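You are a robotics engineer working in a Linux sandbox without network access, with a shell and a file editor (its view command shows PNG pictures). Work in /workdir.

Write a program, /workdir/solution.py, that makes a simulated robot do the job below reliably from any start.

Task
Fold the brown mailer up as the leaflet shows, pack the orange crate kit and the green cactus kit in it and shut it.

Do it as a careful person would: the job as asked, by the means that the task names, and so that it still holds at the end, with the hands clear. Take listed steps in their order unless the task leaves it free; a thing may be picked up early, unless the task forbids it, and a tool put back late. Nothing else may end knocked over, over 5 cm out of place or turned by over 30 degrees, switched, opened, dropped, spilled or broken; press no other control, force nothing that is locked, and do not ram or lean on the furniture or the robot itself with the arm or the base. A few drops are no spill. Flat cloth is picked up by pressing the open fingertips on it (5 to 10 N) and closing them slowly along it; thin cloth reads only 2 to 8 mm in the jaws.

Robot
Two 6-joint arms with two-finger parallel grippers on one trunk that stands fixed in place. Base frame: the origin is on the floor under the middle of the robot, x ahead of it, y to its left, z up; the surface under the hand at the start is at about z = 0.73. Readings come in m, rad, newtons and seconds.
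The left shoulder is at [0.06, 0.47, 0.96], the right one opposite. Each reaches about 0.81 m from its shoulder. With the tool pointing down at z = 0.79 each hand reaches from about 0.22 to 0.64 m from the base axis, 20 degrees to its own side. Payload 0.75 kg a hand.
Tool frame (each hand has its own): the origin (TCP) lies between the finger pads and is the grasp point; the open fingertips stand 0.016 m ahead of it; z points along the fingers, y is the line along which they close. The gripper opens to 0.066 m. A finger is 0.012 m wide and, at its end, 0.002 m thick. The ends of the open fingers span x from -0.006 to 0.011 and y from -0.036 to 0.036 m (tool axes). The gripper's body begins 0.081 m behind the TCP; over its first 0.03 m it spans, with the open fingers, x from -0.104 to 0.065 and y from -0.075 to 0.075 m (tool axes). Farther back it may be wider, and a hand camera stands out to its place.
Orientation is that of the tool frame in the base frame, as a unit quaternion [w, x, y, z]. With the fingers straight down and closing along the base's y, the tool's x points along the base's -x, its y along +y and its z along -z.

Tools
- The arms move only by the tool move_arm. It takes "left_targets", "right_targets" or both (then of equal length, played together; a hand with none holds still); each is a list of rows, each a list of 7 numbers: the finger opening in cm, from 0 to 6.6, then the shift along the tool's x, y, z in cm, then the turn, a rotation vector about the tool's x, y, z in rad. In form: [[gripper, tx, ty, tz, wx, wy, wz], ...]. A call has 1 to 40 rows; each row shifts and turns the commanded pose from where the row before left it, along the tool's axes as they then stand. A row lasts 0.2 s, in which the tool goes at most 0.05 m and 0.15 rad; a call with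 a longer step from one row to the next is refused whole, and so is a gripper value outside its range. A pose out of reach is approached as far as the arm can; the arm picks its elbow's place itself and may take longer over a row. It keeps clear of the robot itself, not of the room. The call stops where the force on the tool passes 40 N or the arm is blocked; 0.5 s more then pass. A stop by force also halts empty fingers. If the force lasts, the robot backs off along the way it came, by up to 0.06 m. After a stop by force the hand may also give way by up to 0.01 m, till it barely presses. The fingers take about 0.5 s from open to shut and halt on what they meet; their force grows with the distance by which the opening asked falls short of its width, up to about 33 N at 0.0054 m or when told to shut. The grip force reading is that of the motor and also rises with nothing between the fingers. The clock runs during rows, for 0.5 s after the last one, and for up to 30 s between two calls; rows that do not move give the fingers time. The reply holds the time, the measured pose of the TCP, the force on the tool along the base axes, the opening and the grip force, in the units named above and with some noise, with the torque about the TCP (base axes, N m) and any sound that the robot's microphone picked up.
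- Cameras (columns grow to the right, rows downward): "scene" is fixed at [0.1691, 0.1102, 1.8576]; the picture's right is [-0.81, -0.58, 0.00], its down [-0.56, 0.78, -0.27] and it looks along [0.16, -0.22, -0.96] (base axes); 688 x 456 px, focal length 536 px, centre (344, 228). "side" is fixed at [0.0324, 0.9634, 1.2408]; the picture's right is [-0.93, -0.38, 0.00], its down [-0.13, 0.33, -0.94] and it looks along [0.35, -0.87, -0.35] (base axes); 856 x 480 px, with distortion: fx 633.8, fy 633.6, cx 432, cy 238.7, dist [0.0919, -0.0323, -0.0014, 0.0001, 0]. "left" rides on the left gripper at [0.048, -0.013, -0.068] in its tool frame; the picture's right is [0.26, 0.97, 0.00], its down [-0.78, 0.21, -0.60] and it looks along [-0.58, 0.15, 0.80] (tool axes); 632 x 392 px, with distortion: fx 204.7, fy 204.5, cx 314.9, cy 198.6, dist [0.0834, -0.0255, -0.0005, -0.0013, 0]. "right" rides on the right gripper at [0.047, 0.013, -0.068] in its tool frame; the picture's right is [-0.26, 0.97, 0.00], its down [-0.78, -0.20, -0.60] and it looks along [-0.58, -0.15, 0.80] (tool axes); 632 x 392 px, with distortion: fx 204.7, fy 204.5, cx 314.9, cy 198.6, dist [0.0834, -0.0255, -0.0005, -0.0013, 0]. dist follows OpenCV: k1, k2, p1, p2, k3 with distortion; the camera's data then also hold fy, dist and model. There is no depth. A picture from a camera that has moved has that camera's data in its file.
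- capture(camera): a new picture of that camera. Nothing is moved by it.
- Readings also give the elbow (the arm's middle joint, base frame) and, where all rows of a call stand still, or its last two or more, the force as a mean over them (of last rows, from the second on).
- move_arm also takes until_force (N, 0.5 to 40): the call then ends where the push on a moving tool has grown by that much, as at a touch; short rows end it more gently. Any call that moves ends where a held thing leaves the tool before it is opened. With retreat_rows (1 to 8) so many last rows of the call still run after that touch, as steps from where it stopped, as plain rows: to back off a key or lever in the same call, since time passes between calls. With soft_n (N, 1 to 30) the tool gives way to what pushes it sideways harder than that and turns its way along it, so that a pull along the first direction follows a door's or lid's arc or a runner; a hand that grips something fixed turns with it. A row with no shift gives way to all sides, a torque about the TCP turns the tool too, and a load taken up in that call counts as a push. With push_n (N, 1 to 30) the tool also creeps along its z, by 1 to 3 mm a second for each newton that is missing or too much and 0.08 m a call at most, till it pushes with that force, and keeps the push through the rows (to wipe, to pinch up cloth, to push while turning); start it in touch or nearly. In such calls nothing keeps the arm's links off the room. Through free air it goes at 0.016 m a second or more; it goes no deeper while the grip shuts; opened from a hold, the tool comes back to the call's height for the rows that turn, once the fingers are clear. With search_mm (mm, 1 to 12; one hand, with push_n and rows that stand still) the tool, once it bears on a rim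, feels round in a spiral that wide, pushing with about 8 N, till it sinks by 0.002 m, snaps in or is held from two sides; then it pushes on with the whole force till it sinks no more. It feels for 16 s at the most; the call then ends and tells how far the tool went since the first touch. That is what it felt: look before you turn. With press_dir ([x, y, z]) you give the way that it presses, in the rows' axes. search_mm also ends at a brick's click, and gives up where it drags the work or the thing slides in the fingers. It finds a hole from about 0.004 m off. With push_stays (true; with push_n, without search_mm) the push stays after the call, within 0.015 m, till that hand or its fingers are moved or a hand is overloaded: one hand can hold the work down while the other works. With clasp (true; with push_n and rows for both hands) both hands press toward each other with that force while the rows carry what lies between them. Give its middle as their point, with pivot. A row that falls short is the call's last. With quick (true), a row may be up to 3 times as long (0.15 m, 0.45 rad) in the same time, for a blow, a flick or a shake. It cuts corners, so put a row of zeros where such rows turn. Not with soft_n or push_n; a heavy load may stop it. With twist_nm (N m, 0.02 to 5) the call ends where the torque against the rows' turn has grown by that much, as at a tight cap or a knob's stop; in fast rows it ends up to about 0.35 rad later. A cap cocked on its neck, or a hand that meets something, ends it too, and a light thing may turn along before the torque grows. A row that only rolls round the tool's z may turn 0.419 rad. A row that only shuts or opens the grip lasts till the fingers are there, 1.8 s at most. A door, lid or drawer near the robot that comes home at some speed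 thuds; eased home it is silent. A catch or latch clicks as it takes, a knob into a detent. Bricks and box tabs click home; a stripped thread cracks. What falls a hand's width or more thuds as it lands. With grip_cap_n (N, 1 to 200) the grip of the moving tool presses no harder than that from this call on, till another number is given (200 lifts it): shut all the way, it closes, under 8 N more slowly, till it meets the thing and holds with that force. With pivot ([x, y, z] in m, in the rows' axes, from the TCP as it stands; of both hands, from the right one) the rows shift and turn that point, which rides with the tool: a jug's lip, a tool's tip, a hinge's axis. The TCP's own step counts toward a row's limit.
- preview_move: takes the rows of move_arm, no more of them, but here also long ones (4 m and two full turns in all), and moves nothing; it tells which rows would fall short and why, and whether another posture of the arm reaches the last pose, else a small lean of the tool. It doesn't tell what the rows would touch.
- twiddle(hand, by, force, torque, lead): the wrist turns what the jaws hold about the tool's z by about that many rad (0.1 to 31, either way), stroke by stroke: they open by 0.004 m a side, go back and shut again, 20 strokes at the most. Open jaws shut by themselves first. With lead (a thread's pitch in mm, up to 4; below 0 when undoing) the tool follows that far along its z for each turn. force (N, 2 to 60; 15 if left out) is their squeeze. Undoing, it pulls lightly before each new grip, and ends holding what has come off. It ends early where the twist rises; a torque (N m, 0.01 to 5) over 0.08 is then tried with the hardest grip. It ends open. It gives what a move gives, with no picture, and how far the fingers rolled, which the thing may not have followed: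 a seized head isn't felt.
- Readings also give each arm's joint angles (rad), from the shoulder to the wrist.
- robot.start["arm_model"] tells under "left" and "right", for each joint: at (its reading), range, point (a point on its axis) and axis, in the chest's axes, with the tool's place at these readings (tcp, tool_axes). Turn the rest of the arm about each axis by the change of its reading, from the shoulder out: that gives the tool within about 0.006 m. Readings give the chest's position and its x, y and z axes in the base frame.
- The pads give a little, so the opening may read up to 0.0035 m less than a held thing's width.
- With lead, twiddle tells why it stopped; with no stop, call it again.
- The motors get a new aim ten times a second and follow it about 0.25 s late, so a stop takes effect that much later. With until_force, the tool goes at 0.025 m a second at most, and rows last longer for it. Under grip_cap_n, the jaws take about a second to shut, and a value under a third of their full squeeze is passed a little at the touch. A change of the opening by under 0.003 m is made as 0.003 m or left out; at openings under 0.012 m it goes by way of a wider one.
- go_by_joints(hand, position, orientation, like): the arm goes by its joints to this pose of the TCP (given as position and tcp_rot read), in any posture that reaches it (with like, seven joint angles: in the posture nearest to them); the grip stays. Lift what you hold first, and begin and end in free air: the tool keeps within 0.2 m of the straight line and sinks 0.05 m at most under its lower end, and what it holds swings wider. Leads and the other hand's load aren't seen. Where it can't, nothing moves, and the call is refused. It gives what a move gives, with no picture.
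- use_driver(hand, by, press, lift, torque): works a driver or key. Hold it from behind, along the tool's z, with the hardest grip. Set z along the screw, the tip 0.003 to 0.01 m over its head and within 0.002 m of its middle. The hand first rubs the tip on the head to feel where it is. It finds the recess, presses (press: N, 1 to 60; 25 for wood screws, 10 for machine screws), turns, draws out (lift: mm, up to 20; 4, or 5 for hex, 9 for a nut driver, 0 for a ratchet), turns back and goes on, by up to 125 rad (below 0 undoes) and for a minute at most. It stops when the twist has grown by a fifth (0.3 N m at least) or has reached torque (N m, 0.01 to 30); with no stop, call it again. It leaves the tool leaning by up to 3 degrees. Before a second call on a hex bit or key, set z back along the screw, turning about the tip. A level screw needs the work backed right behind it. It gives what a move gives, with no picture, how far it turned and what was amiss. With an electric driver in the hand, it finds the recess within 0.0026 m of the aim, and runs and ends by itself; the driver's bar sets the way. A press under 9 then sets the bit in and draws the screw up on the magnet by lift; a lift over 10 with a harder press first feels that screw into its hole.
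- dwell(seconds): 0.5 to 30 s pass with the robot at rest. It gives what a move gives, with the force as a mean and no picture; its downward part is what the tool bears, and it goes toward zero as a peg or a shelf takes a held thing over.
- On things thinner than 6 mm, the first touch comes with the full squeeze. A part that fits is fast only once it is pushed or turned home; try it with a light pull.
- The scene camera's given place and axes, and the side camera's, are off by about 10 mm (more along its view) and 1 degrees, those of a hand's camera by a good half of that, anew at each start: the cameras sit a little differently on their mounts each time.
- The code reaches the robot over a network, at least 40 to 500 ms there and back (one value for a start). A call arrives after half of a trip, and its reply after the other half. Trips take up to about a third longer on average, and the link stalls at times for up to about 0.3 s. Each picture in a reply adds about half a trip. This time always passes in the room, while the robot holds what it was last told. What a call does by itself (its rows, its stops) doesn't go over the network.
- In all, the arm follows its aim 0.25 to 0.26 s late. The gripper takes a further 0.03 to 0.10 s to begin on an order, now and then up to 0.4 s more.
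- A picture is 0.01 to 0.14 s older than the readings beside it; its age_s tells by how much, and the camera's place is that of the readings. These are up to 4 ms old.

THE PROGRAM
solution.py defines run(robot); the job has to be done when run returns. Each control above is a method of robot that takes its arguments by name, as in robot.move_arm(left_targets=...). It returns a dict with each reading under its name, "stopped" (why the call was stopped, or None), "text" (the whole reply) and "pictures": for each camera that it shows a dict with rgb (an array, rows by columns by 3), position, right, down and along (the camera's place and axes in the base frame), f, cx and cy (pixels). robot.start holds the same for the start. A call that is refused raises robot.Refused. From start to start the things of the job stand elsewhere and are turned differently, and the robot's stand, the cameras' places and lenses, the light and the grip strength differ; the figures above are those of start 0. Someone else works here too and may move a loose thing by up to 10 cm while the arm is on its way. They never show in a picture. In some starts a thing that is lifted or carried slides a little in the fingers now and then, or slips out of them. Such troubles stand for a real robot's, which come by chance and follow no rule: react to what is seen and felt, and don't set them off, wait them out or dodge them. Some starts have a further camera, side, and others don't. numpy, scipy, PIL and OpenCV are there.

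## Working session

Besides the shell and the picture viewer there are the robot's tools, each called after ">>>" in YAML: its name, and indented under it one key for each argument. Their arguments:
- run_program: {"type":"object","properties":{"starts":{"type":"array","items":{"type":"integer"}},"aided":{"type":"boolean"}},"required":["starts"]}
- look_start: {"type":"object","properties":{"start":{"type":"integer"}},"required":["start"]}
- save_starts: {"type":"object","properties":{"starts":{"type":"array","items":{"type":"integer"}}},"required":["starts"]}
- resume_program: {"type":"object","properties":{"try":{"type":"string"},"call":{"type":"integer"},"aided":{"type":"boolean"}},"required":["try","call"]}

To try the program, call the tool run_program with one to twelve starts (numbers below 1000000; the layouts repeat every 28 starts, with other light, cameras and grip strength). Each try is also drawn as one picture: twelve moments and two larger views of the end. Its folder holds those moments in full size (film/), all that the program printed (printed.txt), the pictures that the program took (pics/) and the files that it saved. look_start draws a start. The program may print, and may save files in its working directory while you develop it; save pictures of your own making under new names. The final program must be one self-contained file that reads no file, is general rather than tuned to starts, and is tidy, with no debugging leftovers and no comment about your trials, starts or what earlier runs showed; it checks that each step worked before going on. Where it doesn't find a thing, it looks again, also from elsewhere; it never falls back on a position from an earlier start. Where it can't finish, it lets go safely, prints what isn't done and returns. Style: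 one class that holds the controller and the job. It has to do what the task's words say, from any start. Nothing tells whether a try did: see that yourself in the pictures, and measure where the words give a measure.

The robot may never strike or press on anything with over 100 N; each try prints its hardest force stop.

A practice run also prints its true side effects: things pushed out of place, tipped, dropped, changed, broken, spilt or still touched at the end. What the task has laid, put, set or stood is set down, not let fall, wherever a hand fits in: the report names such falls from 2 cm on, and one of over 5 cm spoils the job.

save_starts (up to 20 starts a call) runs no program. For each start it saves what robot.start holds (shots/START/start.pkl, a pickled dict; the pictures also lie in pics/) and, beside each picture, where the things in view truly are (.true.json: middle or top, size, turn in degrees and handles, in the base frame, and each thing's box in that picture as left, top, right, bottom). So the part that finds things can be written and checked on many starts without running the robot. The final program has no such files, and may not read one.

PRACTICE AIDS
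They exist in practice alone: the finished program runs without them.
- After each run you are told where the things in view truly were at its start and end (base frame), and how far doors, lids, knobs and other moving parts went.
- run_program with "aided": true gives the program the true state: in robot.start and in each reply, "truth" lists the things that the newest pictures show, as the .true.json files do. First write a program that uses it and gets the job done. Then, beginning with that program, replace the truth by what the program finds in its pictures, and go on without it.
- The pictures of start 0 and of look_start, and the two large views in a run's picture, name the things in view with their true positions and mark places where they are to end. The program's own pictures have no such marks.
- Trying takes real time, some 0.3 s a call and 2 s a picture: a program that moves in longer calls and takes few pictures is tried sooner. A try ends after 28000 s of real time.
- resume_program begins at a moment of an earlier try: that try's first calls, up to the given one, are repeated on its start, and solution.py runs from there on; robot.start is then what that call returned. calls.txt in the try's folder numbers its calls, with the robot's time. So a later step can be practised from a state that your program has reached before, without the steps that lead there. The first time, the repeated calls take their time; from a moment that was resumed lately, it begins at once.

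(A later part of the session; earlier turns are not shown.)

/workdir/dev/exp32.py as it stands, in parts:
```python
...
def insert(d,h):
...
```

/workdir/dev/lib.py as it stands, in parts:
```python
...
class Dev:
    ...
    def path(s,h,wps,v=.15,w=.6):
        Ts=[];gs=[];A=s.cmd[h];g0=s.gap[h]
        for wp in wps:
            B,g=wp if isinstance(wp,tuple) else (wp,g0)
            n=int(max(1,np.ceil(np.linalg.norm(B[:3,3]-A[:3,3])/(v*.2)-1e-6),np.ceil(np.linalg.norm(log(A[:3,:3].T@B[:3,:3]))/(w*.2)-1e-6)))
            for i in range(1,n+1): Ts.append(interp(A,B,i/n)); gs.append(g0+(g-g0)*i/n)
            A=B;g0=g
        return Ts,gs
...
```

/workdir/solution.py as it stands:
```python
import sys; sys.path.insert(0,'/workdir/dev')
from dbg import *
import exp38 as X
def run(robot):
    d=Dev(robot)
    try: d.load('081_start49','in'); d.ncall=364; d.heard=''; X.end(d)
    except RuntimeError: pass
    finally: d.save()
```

```bash
cd /workdir; cat src/n_seeing.py; sed -n 1,59p dev/exp1.py
```

```text
class Seeing:
    def capture(self, camera):
        """A picture, with what is needed to place its camera."""
        picture = dict(self.robot.capture(camera=camera)["pictures"][camera], camera=camera)
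        picture["given"] = given_pose(picture)
        if camera in HANDS:
            picture["joints"] = self.joints[camera]
            picture["given"] = inv(self.read_tcp(camera) @ pose(FINGERTIP)) @ picture["given"]
        picture["seen"] = features(picture["rgb"])
        return picture

    def camera_pose(self, picture, state=None):
        state = self.state if state is None else state
        camera = picture["camera"]
        if camera in HANDS:
            return self.tip(camera, picture["joints"], state) @ nudge(state[PART[camera]][12:]) @ picture["given"]
        return picture["given"] @ nudge(state[PART[camera]])

    def mailer(self, state=None):
        x, y, yaw = (self.state if state is None else state)[PART["mailer"]]
        return pose([x, y, TABLE], rot([0, 0, yaw]))

    def derivative(self, function, *parts):
        base = function(self.state)
        jacobian = np.zeros((len(base), len(self.state)))
        for part in parts:
            for i in range(PART[part].start, PART[part].stop):
                jacobian[:, i] = (function(self.state + 1e-5 * np.eye(len(self.state))[i]) - base) / 1e-5
        return jacobian

    def correct(self, jacobian, miss, noise):
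        """A Kalman step."""
        gain = self.spread @ jacobian.T @ inv(jacobian @ self.spread @ jacobian.T + noise)
        self.state = self.state + gain @ miss
        self.spread = self.spread - gain @ jacobian @ self.spread
        self.spread = (self.spread + self.spread.T) / 2

    def doubt(self, shift, degrees):
        """The mailer may have moved by about so much."""
        part = PART["mailer"]
        self.spread[part, part] += np.diag([shift, shift, rad(degrees)]) ** 2

    def find_blank(self, picture, anywhere):
        """Searches a picture for the flat blank and, if it shows, takes it to be there."""
        x, y, yaw = self.state[PART["mailer"]]
        if anywhere:
            yaws, centre, reach = rad(np.arange(-180, 180, 3)), (0.4, -0.05), 0.4
        else:
            yaws, centre, reach = yaw + rad(np.arange(-9, 10, 1.5)), (x, y), 0.07
        return search_blank(picture, picture["seen"], self.camera_pose(picture), yaws, centre, reach)

    def measure_flat(self, picture, guess=None):
        """Learns from the panels that lie flat in a picture. Returns how well they matched."""
        def blank(state):
            return inv(self.camera_pose(picture, state)) @ self.mailer(state)

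        def deviation(state):
            change = inv(expected) @ blank(state)
            return np.r_[change[:3, 3], rotvec(change[:3, :3])]

        expected = blank(self.state)
        jacobian = self.derivative(deviation, picture["camera"], "mailer")
        floor = np.diag(mm(0.4, 0.4, 0.4, 1.5, 1.5, 1.5) ** 2)
        spread = jacobian @ self.spread @ jacobian.T + floor
        start = np.zeros(6)
        if guess is not None:
            start = deviation(np.r_[self.state[:-3], guess])
        seen, usable = self.flat_only(picture, expected)
        rough = np.sqrt(spread[0, 0] + spread[1, 1]) > 0.003
        scales = (6, 6, 4, 4, 3, 3, 2, 2, 1.4, 1, 1) if rough else (3, 2, 2, 1.4, 1, 1)
        move, information, likeness = fit_blank(picture, seen, expected @ nudge(start), spread, usable, scales)
        if likeness > 0.3:
            noise = inv(information + 1e-3 * inv(spread))
            change = nudge(start) @ nudge(move)
            miss = np.r_[change[:3, 3], rotvec(change[:3, :3])] + noise @ inv(spread) @ move
            self.correct(jacobian, miss, noise + floor)
        return likeness

    def flat_only(self, picture, blank):
        """The picture without the raised panels, and the part of the template that still holds."""
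        frames = panel_frames(self.fold)
        raised = [name for name, frame in frames.items() if not np.allclose(frame, np.eye(4))]
        seen = picture["seen"].copy()
        hidden = np.zeros(seen.shape[:2], np.uint8)
        for name in raised:
            outline = corners(name)
            outline = np.vstack([np.linspace(a, b, 6) for a, b in zip(outline, np.roll(outline, -1, 0))])
            at = pixels(picture, apply(blank @ frames[name], outline))
            cv2.fillPoly(hidden, [np.clip(at, -3000, 3000).astype(np.int32)], 1)
        margin = 15 if picture["camera"] in HANDS else 7
        seen[..., 2] *= 1 - cv2.dilate(hidden, np.ones((margin, margin), np.uint8))
        return seen, cv2.dilate(painted([PANELS[name][3] for name in raised]), np.ones((7, 7))) == 0

    def measure_fingers(self, pictures):
        """Learns the camera's mount from where the open fingertips show in its pictures."""
        picture, hand = pictures[0], pictures[0]["camera"]

        def tips(state):
            return inv(nudge(state[PART[hand]][12:]) @ picture["given"])

        def expected(state):
            return pixels(picture, apply(tips(state), TIP_CORNERS)).ravel()

        bright = np.max([p["rgb"][..., 0] for p in pictures], 0).astype(np.float32)
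        miss = find_tip_corners(picture, bright, tips(self.state)).ravel() - expected(self.state)
        jacobian, noise = self.derivative(expected, hand), 0.8 ** 2 * np.eye(8)
        if miss @ inv(jacobian @ self.spread @ jacobian.T + noise) @ miss < 60:
            self.correct(jacobian, miss, noise)
        return miss
from core import *
VIEWS=[((120,0,170),180,90,45),((150,40,60),180,90,0),((130,90,70),180,85,-55),((110,30,75),205,58,50),((140,30,60),180,85,130),((120,30,85),95,62,40)]
def calibrate(d):
    sc=d.capture('scene'); s,*g=d.find_blank(sc,True); d.state[-3:]=g; d.doubt(.03,5); d.measure_flat(sc)
    pics=[]
    for v in VIEWS:
        d.fly(gap=OPEN,**{h:d.spot(h,*v) for h in HANDS}); d.move(rest=1,**{h:d.goal[h][0] for h in HANDS})
        for h in HANDS: pics.append(d.capture(h))
    for rnd in range(2):
        d.spread=np.diag(SPREAD**2); d.doubt(.03,5)
        for h in HANDS: d.measure_fingers([p for p in pics if p['camera']==h])
        d.measure_flat(sc); L=[]
        for i,p in enumerate(pics):
            g=d.find_blank(p,False)[1:] if i<2 and rnd==0 else None
            L.append(d.measure_flat(p,g))
        d.p('calib',np.array(L)*100,d.state[-3:]*1000)
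def relook(d,h):
    d.doubt(.003,1.5); l=d.measure_flat(d.capture(h)); d.p('relook',f'{l:.2f}',d.state[-3:]*[1000,1000,57.3]); d.q()
def start(d,x=.345):
    d.fly(left=d.spot('left',(100,0,100)),right=d.spot('right',(170,0,100)))
    d.hold('left',d.spot('left',(40,0,3),185,65,80)); d.q('held')
    d.drag('left',np.r_[x-d.state[-3],0,0]); d.q('dragged')
def steps(d,keys,n,speed=.07,tag=''):
    for i in range(0,len(keys),n): d.move(speed=speed,right=keys[i:i+n]); d.q(tag+' '+d.err('right'))
def front(d):
    start(d,.395); d.lift('left',by=25)
    d.hold('left',d.spot('left',(55,45,3),195,50,10))
    d.fly(gap=OPEN,right=d.spot('right',(45,-80,70),90,79,-90)); relook(d,'right')
    key=d.swinger('right',(45,-56.5),270,-90)
    d.pry('right','left',key,63.5,85); d.q('released'); d.pic('side')
    d.move(speed=.1,right=[key(80,45),key(78,12,gap=.05),key(52,20,gap=.05)]); d.q('under')
    steps(d,[key(52,a,gap=.04) for a in range(30,171,10)],3); d.pic('side')
    d.move(speed=.1,right=[key(52,a,gap=.04) for a in range(160,59,-20)]); d.q('back'); d.pic('side')
def scoop(d,upto=150):
    T=[(0,(95,183),42,180),(10,(85,175),36,182),(20,(72,165),26,190),(35,(60,150),16,200),(60,(55,135),10,205),(90,(50,120),12,203),(120,(50,113),22,195),(150,(50,110),34,190)]
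    keys=[d.spot('right',(150,183,4),180,42,0)]
    for a in range(0,upto+1,10):
        x,y,el,az=[np.interp(a,[t[0] for t in T],v) for v in np.array([(*t[1],t[2],t[3]) for t in T]).T]
        p=folded('back',(x,y,-3),{'back':a}); p[2]=max(p[2],4); keys.append(d.spot('right',p,az,el,0))
    return keys
def back(d):
    start(d); d.lift('left',by=25)
    d.hold('left',d.spot('left',(40,165,3),140,52,50))
    d.fly(gap=OPEN,right=d.spot('right',(135,120,70),180,79,90)); relook(d,'right')
    d.pry('right','left',d.swinger('right',(76.5,183),0,90),55.5,80); d.q('released'); d.lift('left',by=30)
    keys=scoop(d)
    d.fly(gap=0,right=shifted(keys[0],mm(0,-10,50)),left=d.spot('left',(75,-42,33),190,43,0))
    d.hold('left',d.spot('left',(75,-42,3),190,43,0)); d.fly(right=keys[0]); d.mark('scoop')
    steps(d,keys[1:7],2); d.pic('side'); steps(d,keys[7:],2);d.pic('side')
    d.move(speed=.1,right=keys[::-1][1:10]); d.q('back'); d.pic('side')
def side(d):
    start(d); d.lift('left',by=25)
    d.hold('left',d.spot('left',(40,0,3),185,55,85))
    d.fly(gap=OPEN,right=d.spot('right',(190,-20,70),180,79,90)); relook(d,'right')
    key=d.swinger('right',(154.5,0),0,90)
    d.pry('right','left',key,65,75); d.q('released'); d.pic('side')
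    d.move(speed=.1,right=[key(80,45),key(78,5),key(52,12)]); d.q('under')
    steps(d,[key(52,a,gap=.045) for a in range(20,171,15)],2); d.pic('side')
    d.move(speed=.1,right=[key(52,a,gap=.045) for a in range(150,29,-20)]); d.q('back'); d.pic('side')
```

```bash
cd /workdir; for r in 025 027 045 049 050 056 058 059; do echo "$r: $(grep -v '^import sys\|^from dbg\|^def run\|d=Dev\|except\|finally' runs/${r}_start49/solution.py | tr '\n' ' ' | sed 's/  */ /g')"; done
cat > /tmp/show.py <<'E'
import sys,inspect,importlib; sys.path.insert(0,'/workdir/dev')
for a in sys.argv[1:]:
    m,fs=a.split(':'); M=importlib.import_module(m)
    for f in fs.split(','): print(f'#{m}.{f}'); print(inspect.getsource(getattr(M,f)).rstrip())
E
cp /tmp/show.py dev/show.py; python3 dev/show.py exp5:start,lift_lid exp6:need,lever_front,back,front exp9:ear2; grep -n "PUSH" dev/*.py | cut -c1-260
```

```text
025: import exp5 as X if start_no()==77: X.P.update(wall=14,inner=5,outer=6,grip=13,s=42) try: X.calibrate(d); d.mark('cal'); X.A(d) 
027: import exp6 as X try: d.load('025_start49','lid'); d.ncall=52; X.B(d) 
045: import exp15 as X try: d.load('027_start49','rightears'); d.ncall=118 X.ears2(d,'left'); X.crack(d,'right'); X.first(d,'right'); X.hold_walls(d,'left'); X.second(d,'right') 
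049: import exp17 as X try: d.load('048_start49','rightcurled'); d.ncall=154 X.walls(d,'left'); X.roll(d,'right') 
050: import exp18 as X try: d.load('049_start49','walls'); d.ncall=173; X.tilt(d,'right'); X.holdback(d,'left'); X.roll(d,'right') 
056: import exp18 as X try: d.load('054_start49','rightshut'); d.ncall=200; X.finish(d,'right') 
058: import exp20 as X try: d.load('056_start49','rightopened'); d.ncall=213; X.side2(d) 
059: import exp21 as X try: d.load('058_start49','leftlatched'); d.ncall=274; d.heard=''; X.tamp(d,'left') 
#exp5.start
def start(d,x=.338,y=-.045):
    d.fly(left=d.spot('left',(100,0,100)),right=d.spot('right',(170,0,100)))
    d.hold('left',d.spot('left',(20,45,3),185,68,80)); d.q('held')
    d.drag('left',np.r_[x-d.state[-3],y-d.state[-2],0]); d.q('dragged'); d.lift('left',by=25)
#exp5.lift_lid
def lift_lid(d,top=98):
    d.hold('left',d.spot('left',(40,170,3),150,57,60))
    d.fly(gap=OPEN,right=d.spot('right',(135,120,70),180,79,90)); relook(d,'right'); d.sync(True)
    d.pry('right','left',d.swinger('right','wing',183,90),55.5,80); d.q('released'); d.fold['right wing']=36
    wk=pinch_wing(d,6)
    d.lift('left',by=30); d.hold('left',d.spot('left',(55,-20,3),175,58,0))
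    def at(a):
        p=d.on('right','wing',(76.5+22,180,1.5),{'back':a,'wing':90}); return d.spot('right',p,90,84-.62*a,0),0
    steps(d,[at(a) for a in np.linspace(0,top,11)[1:]],10); d.dwell(4); steps(d,[at(a) for a in np.linspace(top,45,6)[1:]],5)
    d.move(right=(at(45)[0],.03),rest=2); d.fold.update({'back':42,'right wing':52})
    d.move(right=[(at(45)[0]@pose(mm(0,0,-60)),.05)]); d.q('left it'); d.pic('right'); d.sync()
    d.drag('left',np.r_[.378-d.state[-3],-.05-d.state[-2],0]); d.q('dragged'); d.sync(); d.lift('left',by=40); d.mark('lid')
#exp6.need
def need(d,name,least):
    d.readfold(name)
    if not hasattr(d,'snaps') and d.fold.get(name,0)<least: d.p('FAILED',name,d.fold.get(name)); raise RuntimeError(name)
#exp6.lever_front
def lever_front(d):
    d.fly(gap=OPEN,left=d.spot('left',(170,-20,110),180,80,0),right=[d.spot('right',(130,0,130),180,85,0),d.spot('right',(60,-80,80),90,85,-90)])
    d.sync(); d.pic('right'); lever(d,'right','front',45,-90,63.5); d.fold['front']=28; d.fly(right=d.spot('right',(110,-70,100),90,85,-90)); d.pic('right'); need(d,'front',12); d.mark('pried')
#exp6.back
def back(d,top=165):
    d.sync(); d.readfold('back'); b=d.fold['back']
    def at(a,x=48,off=3):
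        r,az,sl,roll=[np.interp(a,PUSH[:,0],c) for c in PUSH.T[1:]]
        push=np.interp(a,[b,90,115,130],[0,2,2.5,5])
        return d.spot('right',d.on('right','back',(x,56.5+r,-off),{'back':a,'lid':0}),az,sl,roll),0,push*d.toward('right',turn(0,a)[:,2])
    d.fly(gap=0,right=[d.spot('right',(150,0,120),190,60,60),d.spot('right',(170,80,110),190,30,40),at(b-10,160)[0]])
    d.fly(gap=0,left=d.spot('left',(30,-35,80),90,65,-90)); d.hold('left',d.spot('left',(0,-40,3),90,56,-90),20); d.pic('left'); d.pic('right')
    d.move(speed=.1,right=[at(b-10)[0]]); d.fold.update(back=0)
    steps(d,[at(a) for a in np.linspace(b,top,14)],14); d.dwell(8); d.q('top '+d.err('left'))
    steps(d,[at(a)[0] for a in np.linspace(top,66,8)[1:]],8,speed=.1); d.move(right=at(66,160)[0])
    d.fold.update({'back':77,'lid':-10}); d.q('out'); d.pic('left'); d.pic('right'); d.lift('left',by=70); need(d,'back',70); d.mark('back')
#exp6.front
def front(d,top=155):
    d.sync(); d.readfold('back','lid','front'); f=d.fold['front']
    d.fly(left=d.spot('left',(55,-95,80),90,79,-90),right=[d.spot('right',(180,40,110),190,40,50),d.spot('right',(100,20,90),180,55,80)])
    d.hold('right',d.spot('right',(70,24,3),178,56,83),22)
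    at=sweeper(d,'left','front',55,-90,63.5,14)
    d.move(speed=.1,left=[at(f,off=9,depth=-25),at(f,off=9)]); d.fold['front']=0
    def push(a):
        T,g,_=at(a,gap=np.interp(a,[40,90],[OPEN,.025])); return T,g,d.toward('left',np.interp(a,[f,35,90,150],[0,3,3,3])*turn(0,-a)[:,2]+[0,np.interp(a,[f,35,70],[1.5,2,0]),0])
    steps(d,[push(a) for a in np.linspace(f,top,16)],4,hand='left'); d.dwell(8); d.q('top')
    d.move(speed=.1,left=[at(a,.025) for a in np.linspace(top,68,6)[1:]]+[at(68,.025,depth=-25)]); d.fold['front']=77
    d.fly(left=d.spot('left',(130,-70,130),90,79,-90)); d.lift('right',by=75); d.pic('left'); d.pic('right'); d.pic('scene'); d.q(); need(d,'front',65); d.mark('front')
#exp9.ear2
def ear2(d,h,name,top=140):
    s=1 if name=='back ear' else -1; d.sync(); wall=name.split()[0]; d.readfold(wall); b=d.fold[wall]
    def at(a,r=40,out=0,z=0):
        p=d.on(h,name,(85+r,s*(56.5+36),-3),{name:a,wall:np.interp(a,[0,40],[b,85])})
        return shifted(d.spot(h,p,180+s*np.interp(a,[0,90,150],[8,-5,-8]),31,25),d.toward(h,mm(out,0,z)))
    d.fly(gap=0,**{h:[at(-28,38,55,25),at(-28,38)]}); d.fold[own(h,name)]=-90
    steps(d,[at(a) for a in np.linspace(-10,top,12)],6,hand=h)
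    d.move(speed=.06,**{h:[at(a) for a in np.linspace(top,60,5)[1:]]}); d.move(**{h:at(60,40,70,25)}); d.fold[own(h,name)]=75; d.q('done'); need(d,own(h,name),50)
dev/exp3.py:26:PUSH=np.array([(42,104,189,14,24),(60,90,196,16,22),(80,72,201,22,24),(100,60,202,23,24),(120,55,205,28,24),(140,52,206,33,27),(170,50,207,39,28)],float)
dev/exp3.py:30:        r,az,sl,roll=[np.interp(a,PUSH[:,0],c) for c in PUSH.T[1:]]
dev/exp5.py:4:from exp3 import PUSH
dev/exp5.py:45:        r,az,sl,roll=[np.interp(a,PUSH[:,0],c) for c in PUSH.T[1:]]
dev/exp6.py:4:from exp3 import PUSH
dev/exp6.py:36:        r,az,sl,roll=[np.interp(a,PUSH[:,0],c) for c in PUSH.T[1:]]
dev/exp6.py:98:        r,az,sl,roll=[np.interp(a,PUSH[:,0],c) for c in PUSH.T[1:]]
```

```bash
cd /workdir; python3 dev/show.py exp5:A,sweeper exp6:B,lever,ear exp2:pinch_wing exp15:pinchpose,ears2 exp17:rise,walls exp19:free exp20:tipkey,raise_side,roll2,side2 exp21:tamp 2>&1
```

```text
#exp5.A
def A(d): start(d); lift_lid(d); lever_front(d); back(d); front(d); ears(d); side(d,'right'); roll(d,'right')
#exp5.sweeper
def sweeper(d,h,name,place,roll,reach,depth=12):
    def at(a,gap=OPEN,slope=79,off=0,depth=depth):
        key=d.swinger(h,name,place,roll,slope)
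        if a>=slope: return key(reach-depth,a-np.degrees(off/(reach-depth)),gap=gap)
        T,g,f=key(reach,a,gap=gap); ac=T[:3,1]*np.sign(T[2,1]); T=shifted(T,T[:3,2]*depth/1000-ac*off/1000)
        low=TABLE+.001-(T[:3,3]-ac*gap/2)[2]
        return shifted(T,[0,0,max(low,0)]),g,f
    return at
#exp6.B
def B(d): lever_front(d); back(d); front(d); ears(d,'right',(55,-10,180,62,180)); side(d,'right'); roll(d,'right')
#exp6.lever
def lever(d,h,name,place,roll,reach,tops=(26,36,36),grip=15,down=19):
    _,point,axis,_=PANELS[own('right',name)]; out=np.array([-axis[1],axis[0],0]); O=d.toward(h,out)
    az=np.degrees(np.arctan2(-out[1],-out[0]))
    key=lambda r,z,sl:d.swinger(h,name,place,roll,sl)(r,0,z)[0]
    F=[0,0,-down]; G=lambda:f"g{d.readings[h+'_finger_gap']*1000:.1f} f{d.readings[h+'_grasp_force']} "+d.err(h)
    d.fly(gap=OPEN,**{h:key(reach+9,20,81)}); d.move(speed=.04,**{h:[key(reach+9,-1.5,81),key(reach-9,-1.5,81)]}); d.q('edge '+G())
    pad=d.tip(h); o=pad[:3,3]+pad[:3,1]*np.sign(pad[:3,1]@O)*.033; o[2]=TABLE
    def at(a,gap=.065):
        R=d.spot(h,(0,0,0),az,87.4+a,roll)[:3,:3]; ac=R[:,1]*np.sign(R[:,1]@O)
        return pose(o-ac*.033 if a<0 else o-O*.0655+[0,0,.003]+ac*gap/2,R)
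    d.move(**{h:[(at(-5),OPEN,np.multiply(F,.5)),(at(-2),OPEN,F),(at(0),OPEN,F)]})
    for top in tops:
        d.move(grip=9,**{h:(at(0),.044,F)}); d.q("squeezed "+G()); g=d.readings[h+'_finger_gap']
        d.move(grip=grip,spin=.5,rest=2,**{h:[(at(a,g),.044,F) for a in np.linspace(1.5,top,7)]}); d.q(f"a{top} "+G())
        d.move(spin=.6,**{h:[(at(top-14,g),.044,F),(at(top-20),OPEN,F),(at(0),OPEN,F)]}); d.q('opened '+G())
    d.move(grip=200,speed=.1,**{h:[at(0),shifted(at(0),O*.008+[0,0,.05])]}); d.q('left it')
#exp6.ear
def ear(d,h,name):
    s=1 if name=='back ear' else -1; d.sync(); top=P['eartop']
    def at(a,r=40,out=0,z=0):
        p=d.on(h,name,(85+r,s*(56.5+36),-3),{name:a})
        return shifted(d.spot(h,p,180+s*np.interp(a,[0,90,150],[8,-5,-8]),26,25),d.toward(h,mm(out,0,z)))
    d.fly(gap=0,**{h:[at(-28,38,55,25),at(-28,38)]}); d.fold[own(h,name)]=-90
    steps(d,[at(a) for a in np.linspace(-10,top,12)],6,hand=h); d.dwell(2); d.q('top')
    d.move(speed=.12,**{h:[at(a) for a in np.linspace(top,72,5)[1:]]+[at(72,40,70,25)]}); d.fold[own(h,name)]=88; d.q('done'); d.pic(h); need(d,own(h,name),70)
#exp2.pinch_wing
def pinch_wing(d,lean,y=180):
    key=d.swinger('right','wing',y+3,90); pitch0=d.fold.get('back',0)+d.fold.get('lid',0)
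    def wk(back,pitch,gap=0,depth=22):
        return d.spot('right',d.on('right','wing',(76.5+depth,y,1.5),{'back':back,'lid':pitch-back,'wing':90}),90,90-(pitch-pitch0)-lean,0),gap
    d.move(speed=.15,right=[key(75,45,15),key(72,8),key(45,15)]); d.q('under')
    d.fold['right wing']=90; b=d.fold.get('back',0)
    d.move(speed=.08,right=[key(45,a,gap=g) for a,g in((35,.06),(55,.05),(70,.04))]+[wk(b,pitch0,.02,30),wk(b,pitch0,.012),wk(b,pitch0,0)],rest=4)
    d.q(f"pinched g{d.readings['right_finger_gap']*1000:.1f} f{d.readings['right_grasp_force']}")
    return wk
#exp15.pinchpose
def pinchpose(d,h,p,pitch=10): return d.spot(h,p,180,90,-90)@pose(rotation=turn(1,pitch))
#exp15.ears2
def ears2(d,h,holder=(5,-10,180,72,180),top=158):
    o=HANDS[h=='left']; d.sync(); d.readfold('back','lid','front')
    d.fly(**{h:[d.spot(h,(160,0,110),180,60,60),d.spot(h,(190,30,85),180,31,25)],o:[d.spot(o,(150,0,120),180,60,90),d.spot(o,(holder[0]+20,holder[1],120),*holder[2:])]})
    hold2(d,o,d.spot(o,(*holder[:2],3),*holder[2:]),gap=.026)
    exp9.ear2(d,h,'back ear',top); exp9.ear2(d,h,'front ear',top); d.lift(o,by=95); d.pic(h); d.pic(o); d.mark(h+'ears')
#exp17.rise
def rise(d,h,wall,leave,top=95,F=3):
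    d.sync(); ear=wall+' ear'; d.readfold(wall,own(h,ear)); b0=d.fold[wall]; S=1 if wall=='back' else -1
    def at(b,z=0,x=0):
        pitch=b-68 if S>0 else 98-b
        return pinchpose(d,h,d.on(h,ear,(85+38,S*(56.5+35),1.5),{wall:b,ear:90})+[x,0,z]+[0,-.18*z,0],pitch)
    d.fly(gap=.056,**{h:[at(b0,40,3),at(b0,0,3)]}); d.move(**{h:(at(b0),.012)}); d.grip(h,0); d.q('pinched '+G(d,h)+d.err(h))
    d.move(speed=.05,spin=.4,rest=1,**{h:[(at(a),0,[0,0,-F*j/3]) for j,a in enumerate(np.linspace(b0,top,4))]}); d.q('pulled '+d.err(h))
    d.move(speed=.02,spin=.2,**{h:at(leave)}); d.grip(h,.04); d.q('left '+d.err(h))
    d.move(speed=.1,**{h:at(leave,40)})
#exp17.walls
def walls(d,o,holder=(-5,-8,180,68,180)):
    d.lift(o,by=100)
    d.fly(gap=.04,**{o:[d.spot(o,(70,-40,140),180,85,150),d.spot(o,(90,-40,140),180,90,0),pinchpose(d,o,(85,-20,115))]})
    rise(d,o,'back',82,F=4); rise(d,o,'front',87,F=3)
    d.fly(gap=.04,**{o:[d.spot(o,(90,-40,140),180,90,0),d.spot(o,(70,-40,140),180,85,150),d.spot(o,(holder[0]+5,holder[1],110),*holder[2:])]}); d.sync()
    hold2(d,o,d.spot(o,(*holder[:2],3),*holder[2:])); d.q('held'); d.mark('walls')
#exp19.free
def free(d):
    d.move(left=d.goal['left'][0]); d.grip('left',.035); d.q('let go')
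    d.move(speed=.1,**{h:d.goal[h][0]@pose(mm(0,0,-65)) for h in HANDS}); d.sync()
    d.fly(gap=.04,right=d.spot('right',(150,-10,130),180,80,120),left=[d.spot('left',(120,-40,140),180,90,0),d.spot('left',(170,-20,130),180,85,90)]); d.q('free'); d.readfold()
#exp20.tipkey
def tipkey(d,h,phi,t,i,s,F=(0,0)):
    p=chain(phi,t,i,s)+2*e2(phi+t+i-90)
    return d.spot(h,(p[0],0,max(p[1],3)),180,45,90),0,d.toward(h,[F[0],0,F[1]])
#exp20.raise_side
def raise_side(d,h,holder):
    o=HANDS[h=='left']; d.sync()
    for n in('top','inner','outer'): d.fold[own(h,n)]=0
    d.fly(gap=OPEN,**{h:d.spot(h,(190,0,120),180,80,90),o:[d.spot(o,(120,0,130),180,60,90),d.spot(o,(holder[0]+5,holder[1],110),*holder[2:])]})
    hold2(d,o,d.spot(o,(*holder[:2],3),*holder[2:]),gap=.026); d.sync()
    d.pry(h,o,d.swinger(h,'inner',0,90),62,42,8); d.q('released'); k=lambda *a:tipkey(d,h,*a)
    T=k(0,0,10,50)[0]
    d.fly(gap=0,**{h:[d.spot(h,(250,0,45),180,55,90),shifted(T,d.toward(h,mm(30,0,-4)))]})
    steps(d,[shifted(T,d.toward(h,mm(0,0,-4))),k(6,5,20,42),k(20,8,30,38),k(40,8,30,38),k(60,8,28,38),k(80,8,28,38)],3,hand=h,tag='up')
    d.move(speed=.12,**{h:[k(60,5,20,38),k(40,0,15,38),k(30,0,10,42)]}); d.q('raised'); d.mark(h+'raised')
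#exp20.roll2
def roll2(d,h,rock=False):
    d.sync(); d.readfold(own(h,'top'),own(h,'outer')); p0=d.fold[own(h,'outer')]; d.fold[own(h,'top')]=0; k=lambda *a:okey(d,h,*a)
    T=k(p0,44,6)[0]
    d.fly(gap=.057,**{h:[shifted(T,d.toward(h,mm(85,0,10))),shifted(T,d.toward(h,mm(60,0,3)))]}); d.move(speed=.08,**{h:shifted(T,d.toward(h,mm(12,0,-3)))}); d.q('near')
    steps(d,[k(p0,44,6),k(p0+10,44,8,1),k(40,44,10,1.5),k(55,46,12,1.5),k(70,50,13,1.5),k(82,54,14,2),k(91,57,16,2.5)],4,hand=h,tag='up'); d.mark(h+'up')
    J=lambda z,sl,g,Fz=0,Fx=-1:jaw(d,h,(89.5,z),sl,g,(Fx,Fz))
    steps(d,[J(43,64,50,-1.5),J(38,70,44,-2),J(33,76,36,-2),J(30,82,27,-2),J(28,87,20,-2,0),J(28,90,15,-2,0)],2,hand=h,tag='in',speed=.04); d.mark(h+'in')
    T=J(28,90,10)[0]; d.heard=''
    for n in range(3):
        d.move(**{h:(T,.015,[0,0,-3])}); d.grip(h,0); fine(d,h,'shut')
        if n: 
            for a in (8,0): d.move(rest=1,**{h:(T@pose(rotation=turn(0,a*SIDE[h])),0,[0,0,-8])}); fine(d,h,f'rock{a}')
        d.move(**{h:T}); d.grip(h,.025); fine(d,h,'opened')
        if 'click' in d.heard: break
    d.mark(h+'latched')
#exp20.side2
def side2(d):
    free(d); raise_side(d,'left',(15,-14,180,68,180)); crease(d,'left'); curl(d,'left'); roll2(d,'left')
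#exp21.tamp
def tamp(d,h):
    d.sync(); T=d.goal[h][0]
    d.move(speed=.1,**{h:shifted(T,mm(0,0,55))}); d.grip(h,0); fine(d,h,'above')
    k=lambda z,F=0:(d.spot(h,(84.5,-5,z),180,88,0+90),0,[0,0,-F])
    d.fly(**{h:k(80)[0]})
    for F in (0,4,8,14,20):
        d.move(speed=.04,rest=2,**{h:k(66,F)}); fine(d,h,f'F{F} '+d.err(h))
        if 'click' in d.heard: break
    d.move(speed=.1,**{h:k(90)}); fine(d,h,'up'); d.mark('tamped')
```

```bash
cd /workdir; python3 dev/show.py exp7:chain exp20:crease,curl exp6:ears; grep -n "^P=" dev/exp5.py; for r in 058 050; do dev/L $r | sed -E 's/F\[[^]]*\]//; s/ (lbe|lfe|rbe|rfe|tf|llw|rlw)=[-0-9]+//g' | grep -v CHECKP | cut -c1-140 | head -42; done
```

```text
#exp7.chain
def chain(phi,t,i,s):
    return np.array([88,1.5])+63*e2(phi)+7*e2(phi+t)+s*e2(phi+t+i)+1.5*e2(phi+t+i-90)
#exp20.crease
def crease(d,h,r=64):
    d.sync(); d.readfold(own(h,'outer')); p=d.fold[own(h,'outer')]; d.fold[own(h,'outer')]=0
    def k(phi,sl,g,back=0,push=0):
        m=np.array([88,1.5])+63*e2(phi)+(r-63+back)*e2(sl)
        return d.spot(h,(m[0],-5,m[1]),180,sl,90),g/1000,d.toward(h,-push*np.insert(e2(phi),1,0))
    d.fly(gap=.06,**{h:[d.spot(h,(225,-5,95),180,50,90),k(p,p+18,60,85)[0]]}); d.move(speed=.1,**{h:[k(p,p+16,56,40),k(p,p+10,40)]}); d.q('in '+d.err(h))
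    d.move(**{h:k(p,p+8,14)}); d.grip(h,0); d.q('pinched '+G(d,h)+d.err(h)); d.pic(h)
    steps(d,[k(p,p+20,0,0,3),k(p-3,p+30,0,0,4),k(33,80,0,0,4),k(28,83,0,0,2)],1,hand=h,tag='twist',spin=.5)
    d.move(**{h:k(30,62,0)}); d.grip(h,.04); d.q('opened'); d.fly(**{h:k(30,62,40,85)[0]}); d.q('creased'); d.mark(h+'creased')
#exp20.curl
def curl(d,h):
    d.sync(); d.readfold(own(h,'outer')); p=d.fold[own(h,'outer')]; d.fold[own(h,'outer')]=0; k=lambda *a:tipkey(d,h,*a)
    T=k(p,15,5,30)[0]
    d.fly(gap=0,**{h:[d.spot(h,(230,0,90),180,48,90),shifted(T,d.toward(h,mm(25,0,-12)))]})
    steps(d,[k(p,20,8,30),k(p+10,42,15,28,(-1.5,0)),k(32,70,20,27,(-2,-.5)),k(18,100,20,26,(-2,-2)),k(8,125,20,24,(-1.5,-3)),k(2,145,18,22,(-1,-5)),k(0,155,15,20,(0,-8))],1,hand=h,tag='curl')
    d.move(speed=.05,**{h:[k(5,120,10,24),k(10,90,5,28)]}); d.move(speed=.1,**{h:[k(12,50,0,30),shifted(k(12,45,0,30)[0],d.toward(h,mm(30,0,0)))]}); d.q('curled'); d.mark(h+'curled')
#exp6.ears
def ears(d,h,holder):
    o=HANDS[h=='left']; d.sync(); d.readfold('back','lid','front')
    d.fly(**{h:[d.spot(h,(160,0,110),180,60,60),d.spot(h,(190,30,75),180,26,25)],o:d.spot(o,(holder[0]+20,holder[1],100),*holder[2:])})
    hold2(d,o,d.spot(o,(*holder[:2],3),*holder[2:])); d.pic(h); d.pic(o)
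    ear(d,h,'back ear'); ear(d,h,'front ear'); d.lift(o,by=85); d.pic(o); d.pic('scene'); d.mark(h+'ears')
5:P=dict(wall=25,ear=4,inner=12,outer=12,grip=15,eartop=152,s=38)
-1 (array([0.2858, 0.5561, 2.0421, 1.4632, 0.9544, -1.1465]), np.float64(0.31656058054117014)) (array([-0.9473, 0.5478, 1.8337, -1.4547, 0.2
 l p [289.4 72.4 752.8] e [8. 2.7 0.2] r [0.4 -0.7 0.] F [1.3, -0.6, -2.6] g 0.0 | [0.299, 0.006, 0.731] -82.0 0 
 r p [335.9 -226. 774.8] e [3.8 6.7 4.2] r [0.9 -0.5 0.5] F [2.6, 1.7, 1.9] g 0.066 | [0.299, 0.006, 0.731] -82.0 0 
 l p [291.8 66.4 751.] e [10.4 -3.3 18.4] r [-1.5 -1.3 0.4] F [-7.6, 12.7, 25.5] g 0.0 | [0.301, 0.001, 0.731] -81.0 0 
 r p [333.6 -227.1 766.2] e [1.5 5.6 9.6] r [1.5 -0.4 0.3] F [-3.9, -3.9, 12.7] g 0.0648 | [0.301, 0.001, 0.731] -81.0 0 
 r p [334.9 -226.3 766.] e [3.9 -0.5 9.4] r [1.6 -0.2 -0.3] F [-4.0, -10.0, 15.4] g 0.0645 | [0.301, 0.001, 0.731] -81.0 0 
 r p [336.7 -224.2 766.] e [6.7 -5.4 9.4] r [1.6 -0.2 -1.2] F [-7.3, -14.1, 18.3] g 0.0642 | [0.302, 0.001, 0.731] -81.0 0 
 r p [338.9 -219.8 765.9] e [9.9 -7.9 9.3] r [1.7 -0.3 -1.8] F [-4.8, -16.2, 20.1] g 0.0642 | [0.302, 0.0, 0.731] -81.0 0 
 r p [345.9 -215.9 766.2] e [17.9 -10.9 9.6] r [1.5 -1. -2.8] F [-1.5, -15.8, 16.2] g 0.0648 | [0.302, 0.0, 0.731] -81.0 0 
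 r p [351.5 -214.8 766.5] e [24.6 -16.7 9.9] r [1.3 -1.6 -3.7] F [-1.2, -20.1, 17.7] g 0.0651 | [0.302, 0.0, 0.731] -81.0 0 
 r p [355.3 -214.6 766.4] e [29.4 -23.5 9.8] r [1.2 -1.6 -5.] F [-0.1, -24.9, 19.0] g 0.0651 | [0.302, 0.001, 0.731] -81.0 0 
 r p [360.3 -212.5 766.5] e [35.4 -28.3 9.9] r [1. -2. -6.] F [0.9, -28.6, 19.6] g 0.0654 | [0.303, 0.002, 0.731] -81.0 0 
 r p [365.6 -208.8 766.4] e [41.7 -31.5 9.8] r [0.8 -2.4 -6.7] F [1.1, -30.6, 19.7] g 0.066 | [0.304, 0.005, 0.731] -79.0 0 
10 r p [354.9 -207.1 777.9] e [26.1 -24.9 -7.4] r [-0.9 -0.5 -4.6] F [8.3, -18.8, -4.6] g 0.066 | [0.304, 0.005, 0.731] -79.0 0 riw=5 rwt=4
20 r p [352.8 -196.1 805.] e [24.7 -18.8 1.2] r [0.1 -0.8 -4.1] F [6.3, -17.7, 5.5] g 0.066 | [0.304, 0.005, 0.731] -79.0 0 riw=26 rwt=11
30 r p [329.8 -165.3 822.7] e [2.9 3.9 1.5] r [0.6 -0.6 0.2] F [2.2, 1.8, -1.6] g 0.066 | [0.304, 0.005, 0.731] -80.0 0 riw=19 rwt=-1
40 r p [324.3 -157.3 832.2] e [-1. 1.1 -4.7] r [0.3 0.5 0.1] F [1.4, -0.4, -7.0] g 0.066 | [0.304, 0.005, 0.731] -80.0 0 riw=19 rwt=-1
50 r p [321.3 -144.1 845.] e [-2. 0.9 -5.5] r [0.1 0.6 0.1] F [0.1, -1.6, -6.5] g 0.066 | [0.304, 0.005, 0.731] -80.0 0 riw=19 rwt=-1
60 r p [320.1 -129.6 855.8] e [-0.9 -0.2 -5.7] r [0.1 0.6 0.1] F [-0.1, -1.2, -6.5] g 0.066 | [0.304, 0.005, 0.731] -80.0 0 riw=19 rwt=-1
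70 r p [317.2 -113.2 863.5] e [-1.3 -1. -6.1] r [-0.1 0.6 0.1] F [1.2, -0.3, -6.2] g 0.066 | [0.304, 0.005, 0.731] -80.0 0 riw=19 rwt=-1
80 r p [314.5 -95.6 869.5] e [-1.3 -1.7 -5.] r [-0.2 0.4 0.3] F [-1.2, -1.4, -4.2] g 0.066 | [0.304, 0.004, 0.731] -80.0 0 riw=19 rwt=-1
90 r p [313.1 -75.5 878.6] e [0.1 -0.5 2.4] r [0.4 -0.4 0.3] F [-5.0, -5.4, 3.0] g 0.066 | [0.304, 0.004, 0.731] -80.0 0 riw=19 rwt=-1
90 r p [329.8 -182. 895.] e [0.5 3.8 -1.2] r [0.6 0.4 0.2] F [6.2, 3.6, -5.4] g 0.066 | [0.304, 0.004, 0.731] -80.0 0 riw=19 rwt=-1
90 r p [341.6 -261.2 895.9] e [0.6 3.7 -0.3] r [0.8 0.4 0.2] F [6.3, 2.5, -4.1] g 0.066 | [0.304, 0.004, 0.731] -80.0 0 riw=19
90 r p [341.1 -261.5 896.] e [0.1 3.4 -0.2] r [0.8 0.4 0.2] F [5.2, 1.2, -2.9] g 0.066 | [0.304, 0.004, 0.731] -80.0 0 riw=19
90 r p [340.8 -261.7 896.3] e [-0.2 3.2 0.1] r [0.8 0.4 0.2] F [4.5, 2.4, -3.3] g 0.066 | [0.305, 0.003, 0.731] -80.0 0 riw=19
90 r p [340.6 -261.9 896.4] e [-0.4 3. 0.2] r [0.8 0.4 0.2] F [3.0, 1.2, -2.7] g 0.066 | [0.305, 0.003, 0.731] -80.0 0 riw=19
165 309s ready | 0.404 -0.048 0.747 -99.0 11 bw=76 fw=82 lid=-9 riw=128 row=90 rwt=12
166 311s t12.0 g24.1 f12.7 r e[-0.2 -6.2 -10.]  l e[-1.5 3. -7.5] F[-7.3 10.8 3.4] | 0.405 -0.047 0.745 -99.0 9 bw=76 fw=81 lid=-8 riw=128 r
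167 313s t20 g24.4 f7.7 r e[-0.2 -7. -10.6]  l e[-0.5 4.4 -5.9] F[-7.9 14.2 7.1] | 0.406 -0.048 0.747 -99.0 10 bw=77 fw=80 lid=-8 riw=126 ro
168 314s t35 g31.4 f25.6 r e[1.1 -10.9 -15.1]  l e[2.5 5.2 -2.6] F[-7.7 17. 7.9] | 0.409 -0.057 0.741 -101.0 6 bw=77 fw=78 lid=-9 riw=126 ro
169 316s t50 g30.7 f11.2 r e[2.3 -11.8 -13.]  l e[6.9 7.5 -1.1] F[-7.2 17.5 9.9] | 0.411 -0.056 0.744 -102.0 8 bw=77 fw=78 lid=-9 riw=124 ro
170 317s t59 g31.6 f11.5 r e[3.4 -11.6 -13.]  l e[8.2 7.9 -2.6] F[-8.1 19.5 8.8] | 0.412 -0.056 0.744 -102.0 8 bw=78 fw=78 lid=-9 riw=123 ro
173 320s press20 g47.5 f20.0 r e[2.4 -11.4 -13.7]  l e[5.1 2.2 -2.5] F[5.8 -1.6 5.3] | 0.411 -0.062 0.736 -102.0 3 bw=78 fw=78 low=-1 lid=-8
174 321s press25 g47.7 f20.2 r e[2.7 -11.2 -12.6]  l e[5. 1.8 -1.9] F[5.1 -1.4 5.] | 0.41 -0.062 0.736 -102.0 3 bw=78 fw=78 low=-1 lid=-8 ri
 STOPPED stopped in row 2 (right hand): the force on the tool passed its limit at 43 N (the readings are from after the
175 322s press30 g55.2 f9.3 r e[0. 0. 0.]  l e[0. 0. 0.] F[-5.5 8.9 3.1] | 0.41 -0.063 0.733 -102.0 1 bw=78 fw=78 lid=-8 riw=120 row=90 rwt=
176 325s dwelt | 0.41 -0.061 0.738 -102.0 5 bw=79 fw=79 lid=-8 riw=122 row=90 rwt=33
177 327s off g44.2 f5.0 r e[3.2 -7.8 -8.9]  l e[2.9 0.1 0.6] F[11.6 -14.2 -6.4] | 0.406 -0.054 0.743 -99.0 8 bw=79 fw=78 low=-1 lid=-8 riw=1
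180 329s free | 0.409 -0.059 -105.0 0 bw=78 fw=78 lid=-8 riw=113 row=88 rwt=20dev/L: line 3: printf: 058: invalid octal number
```

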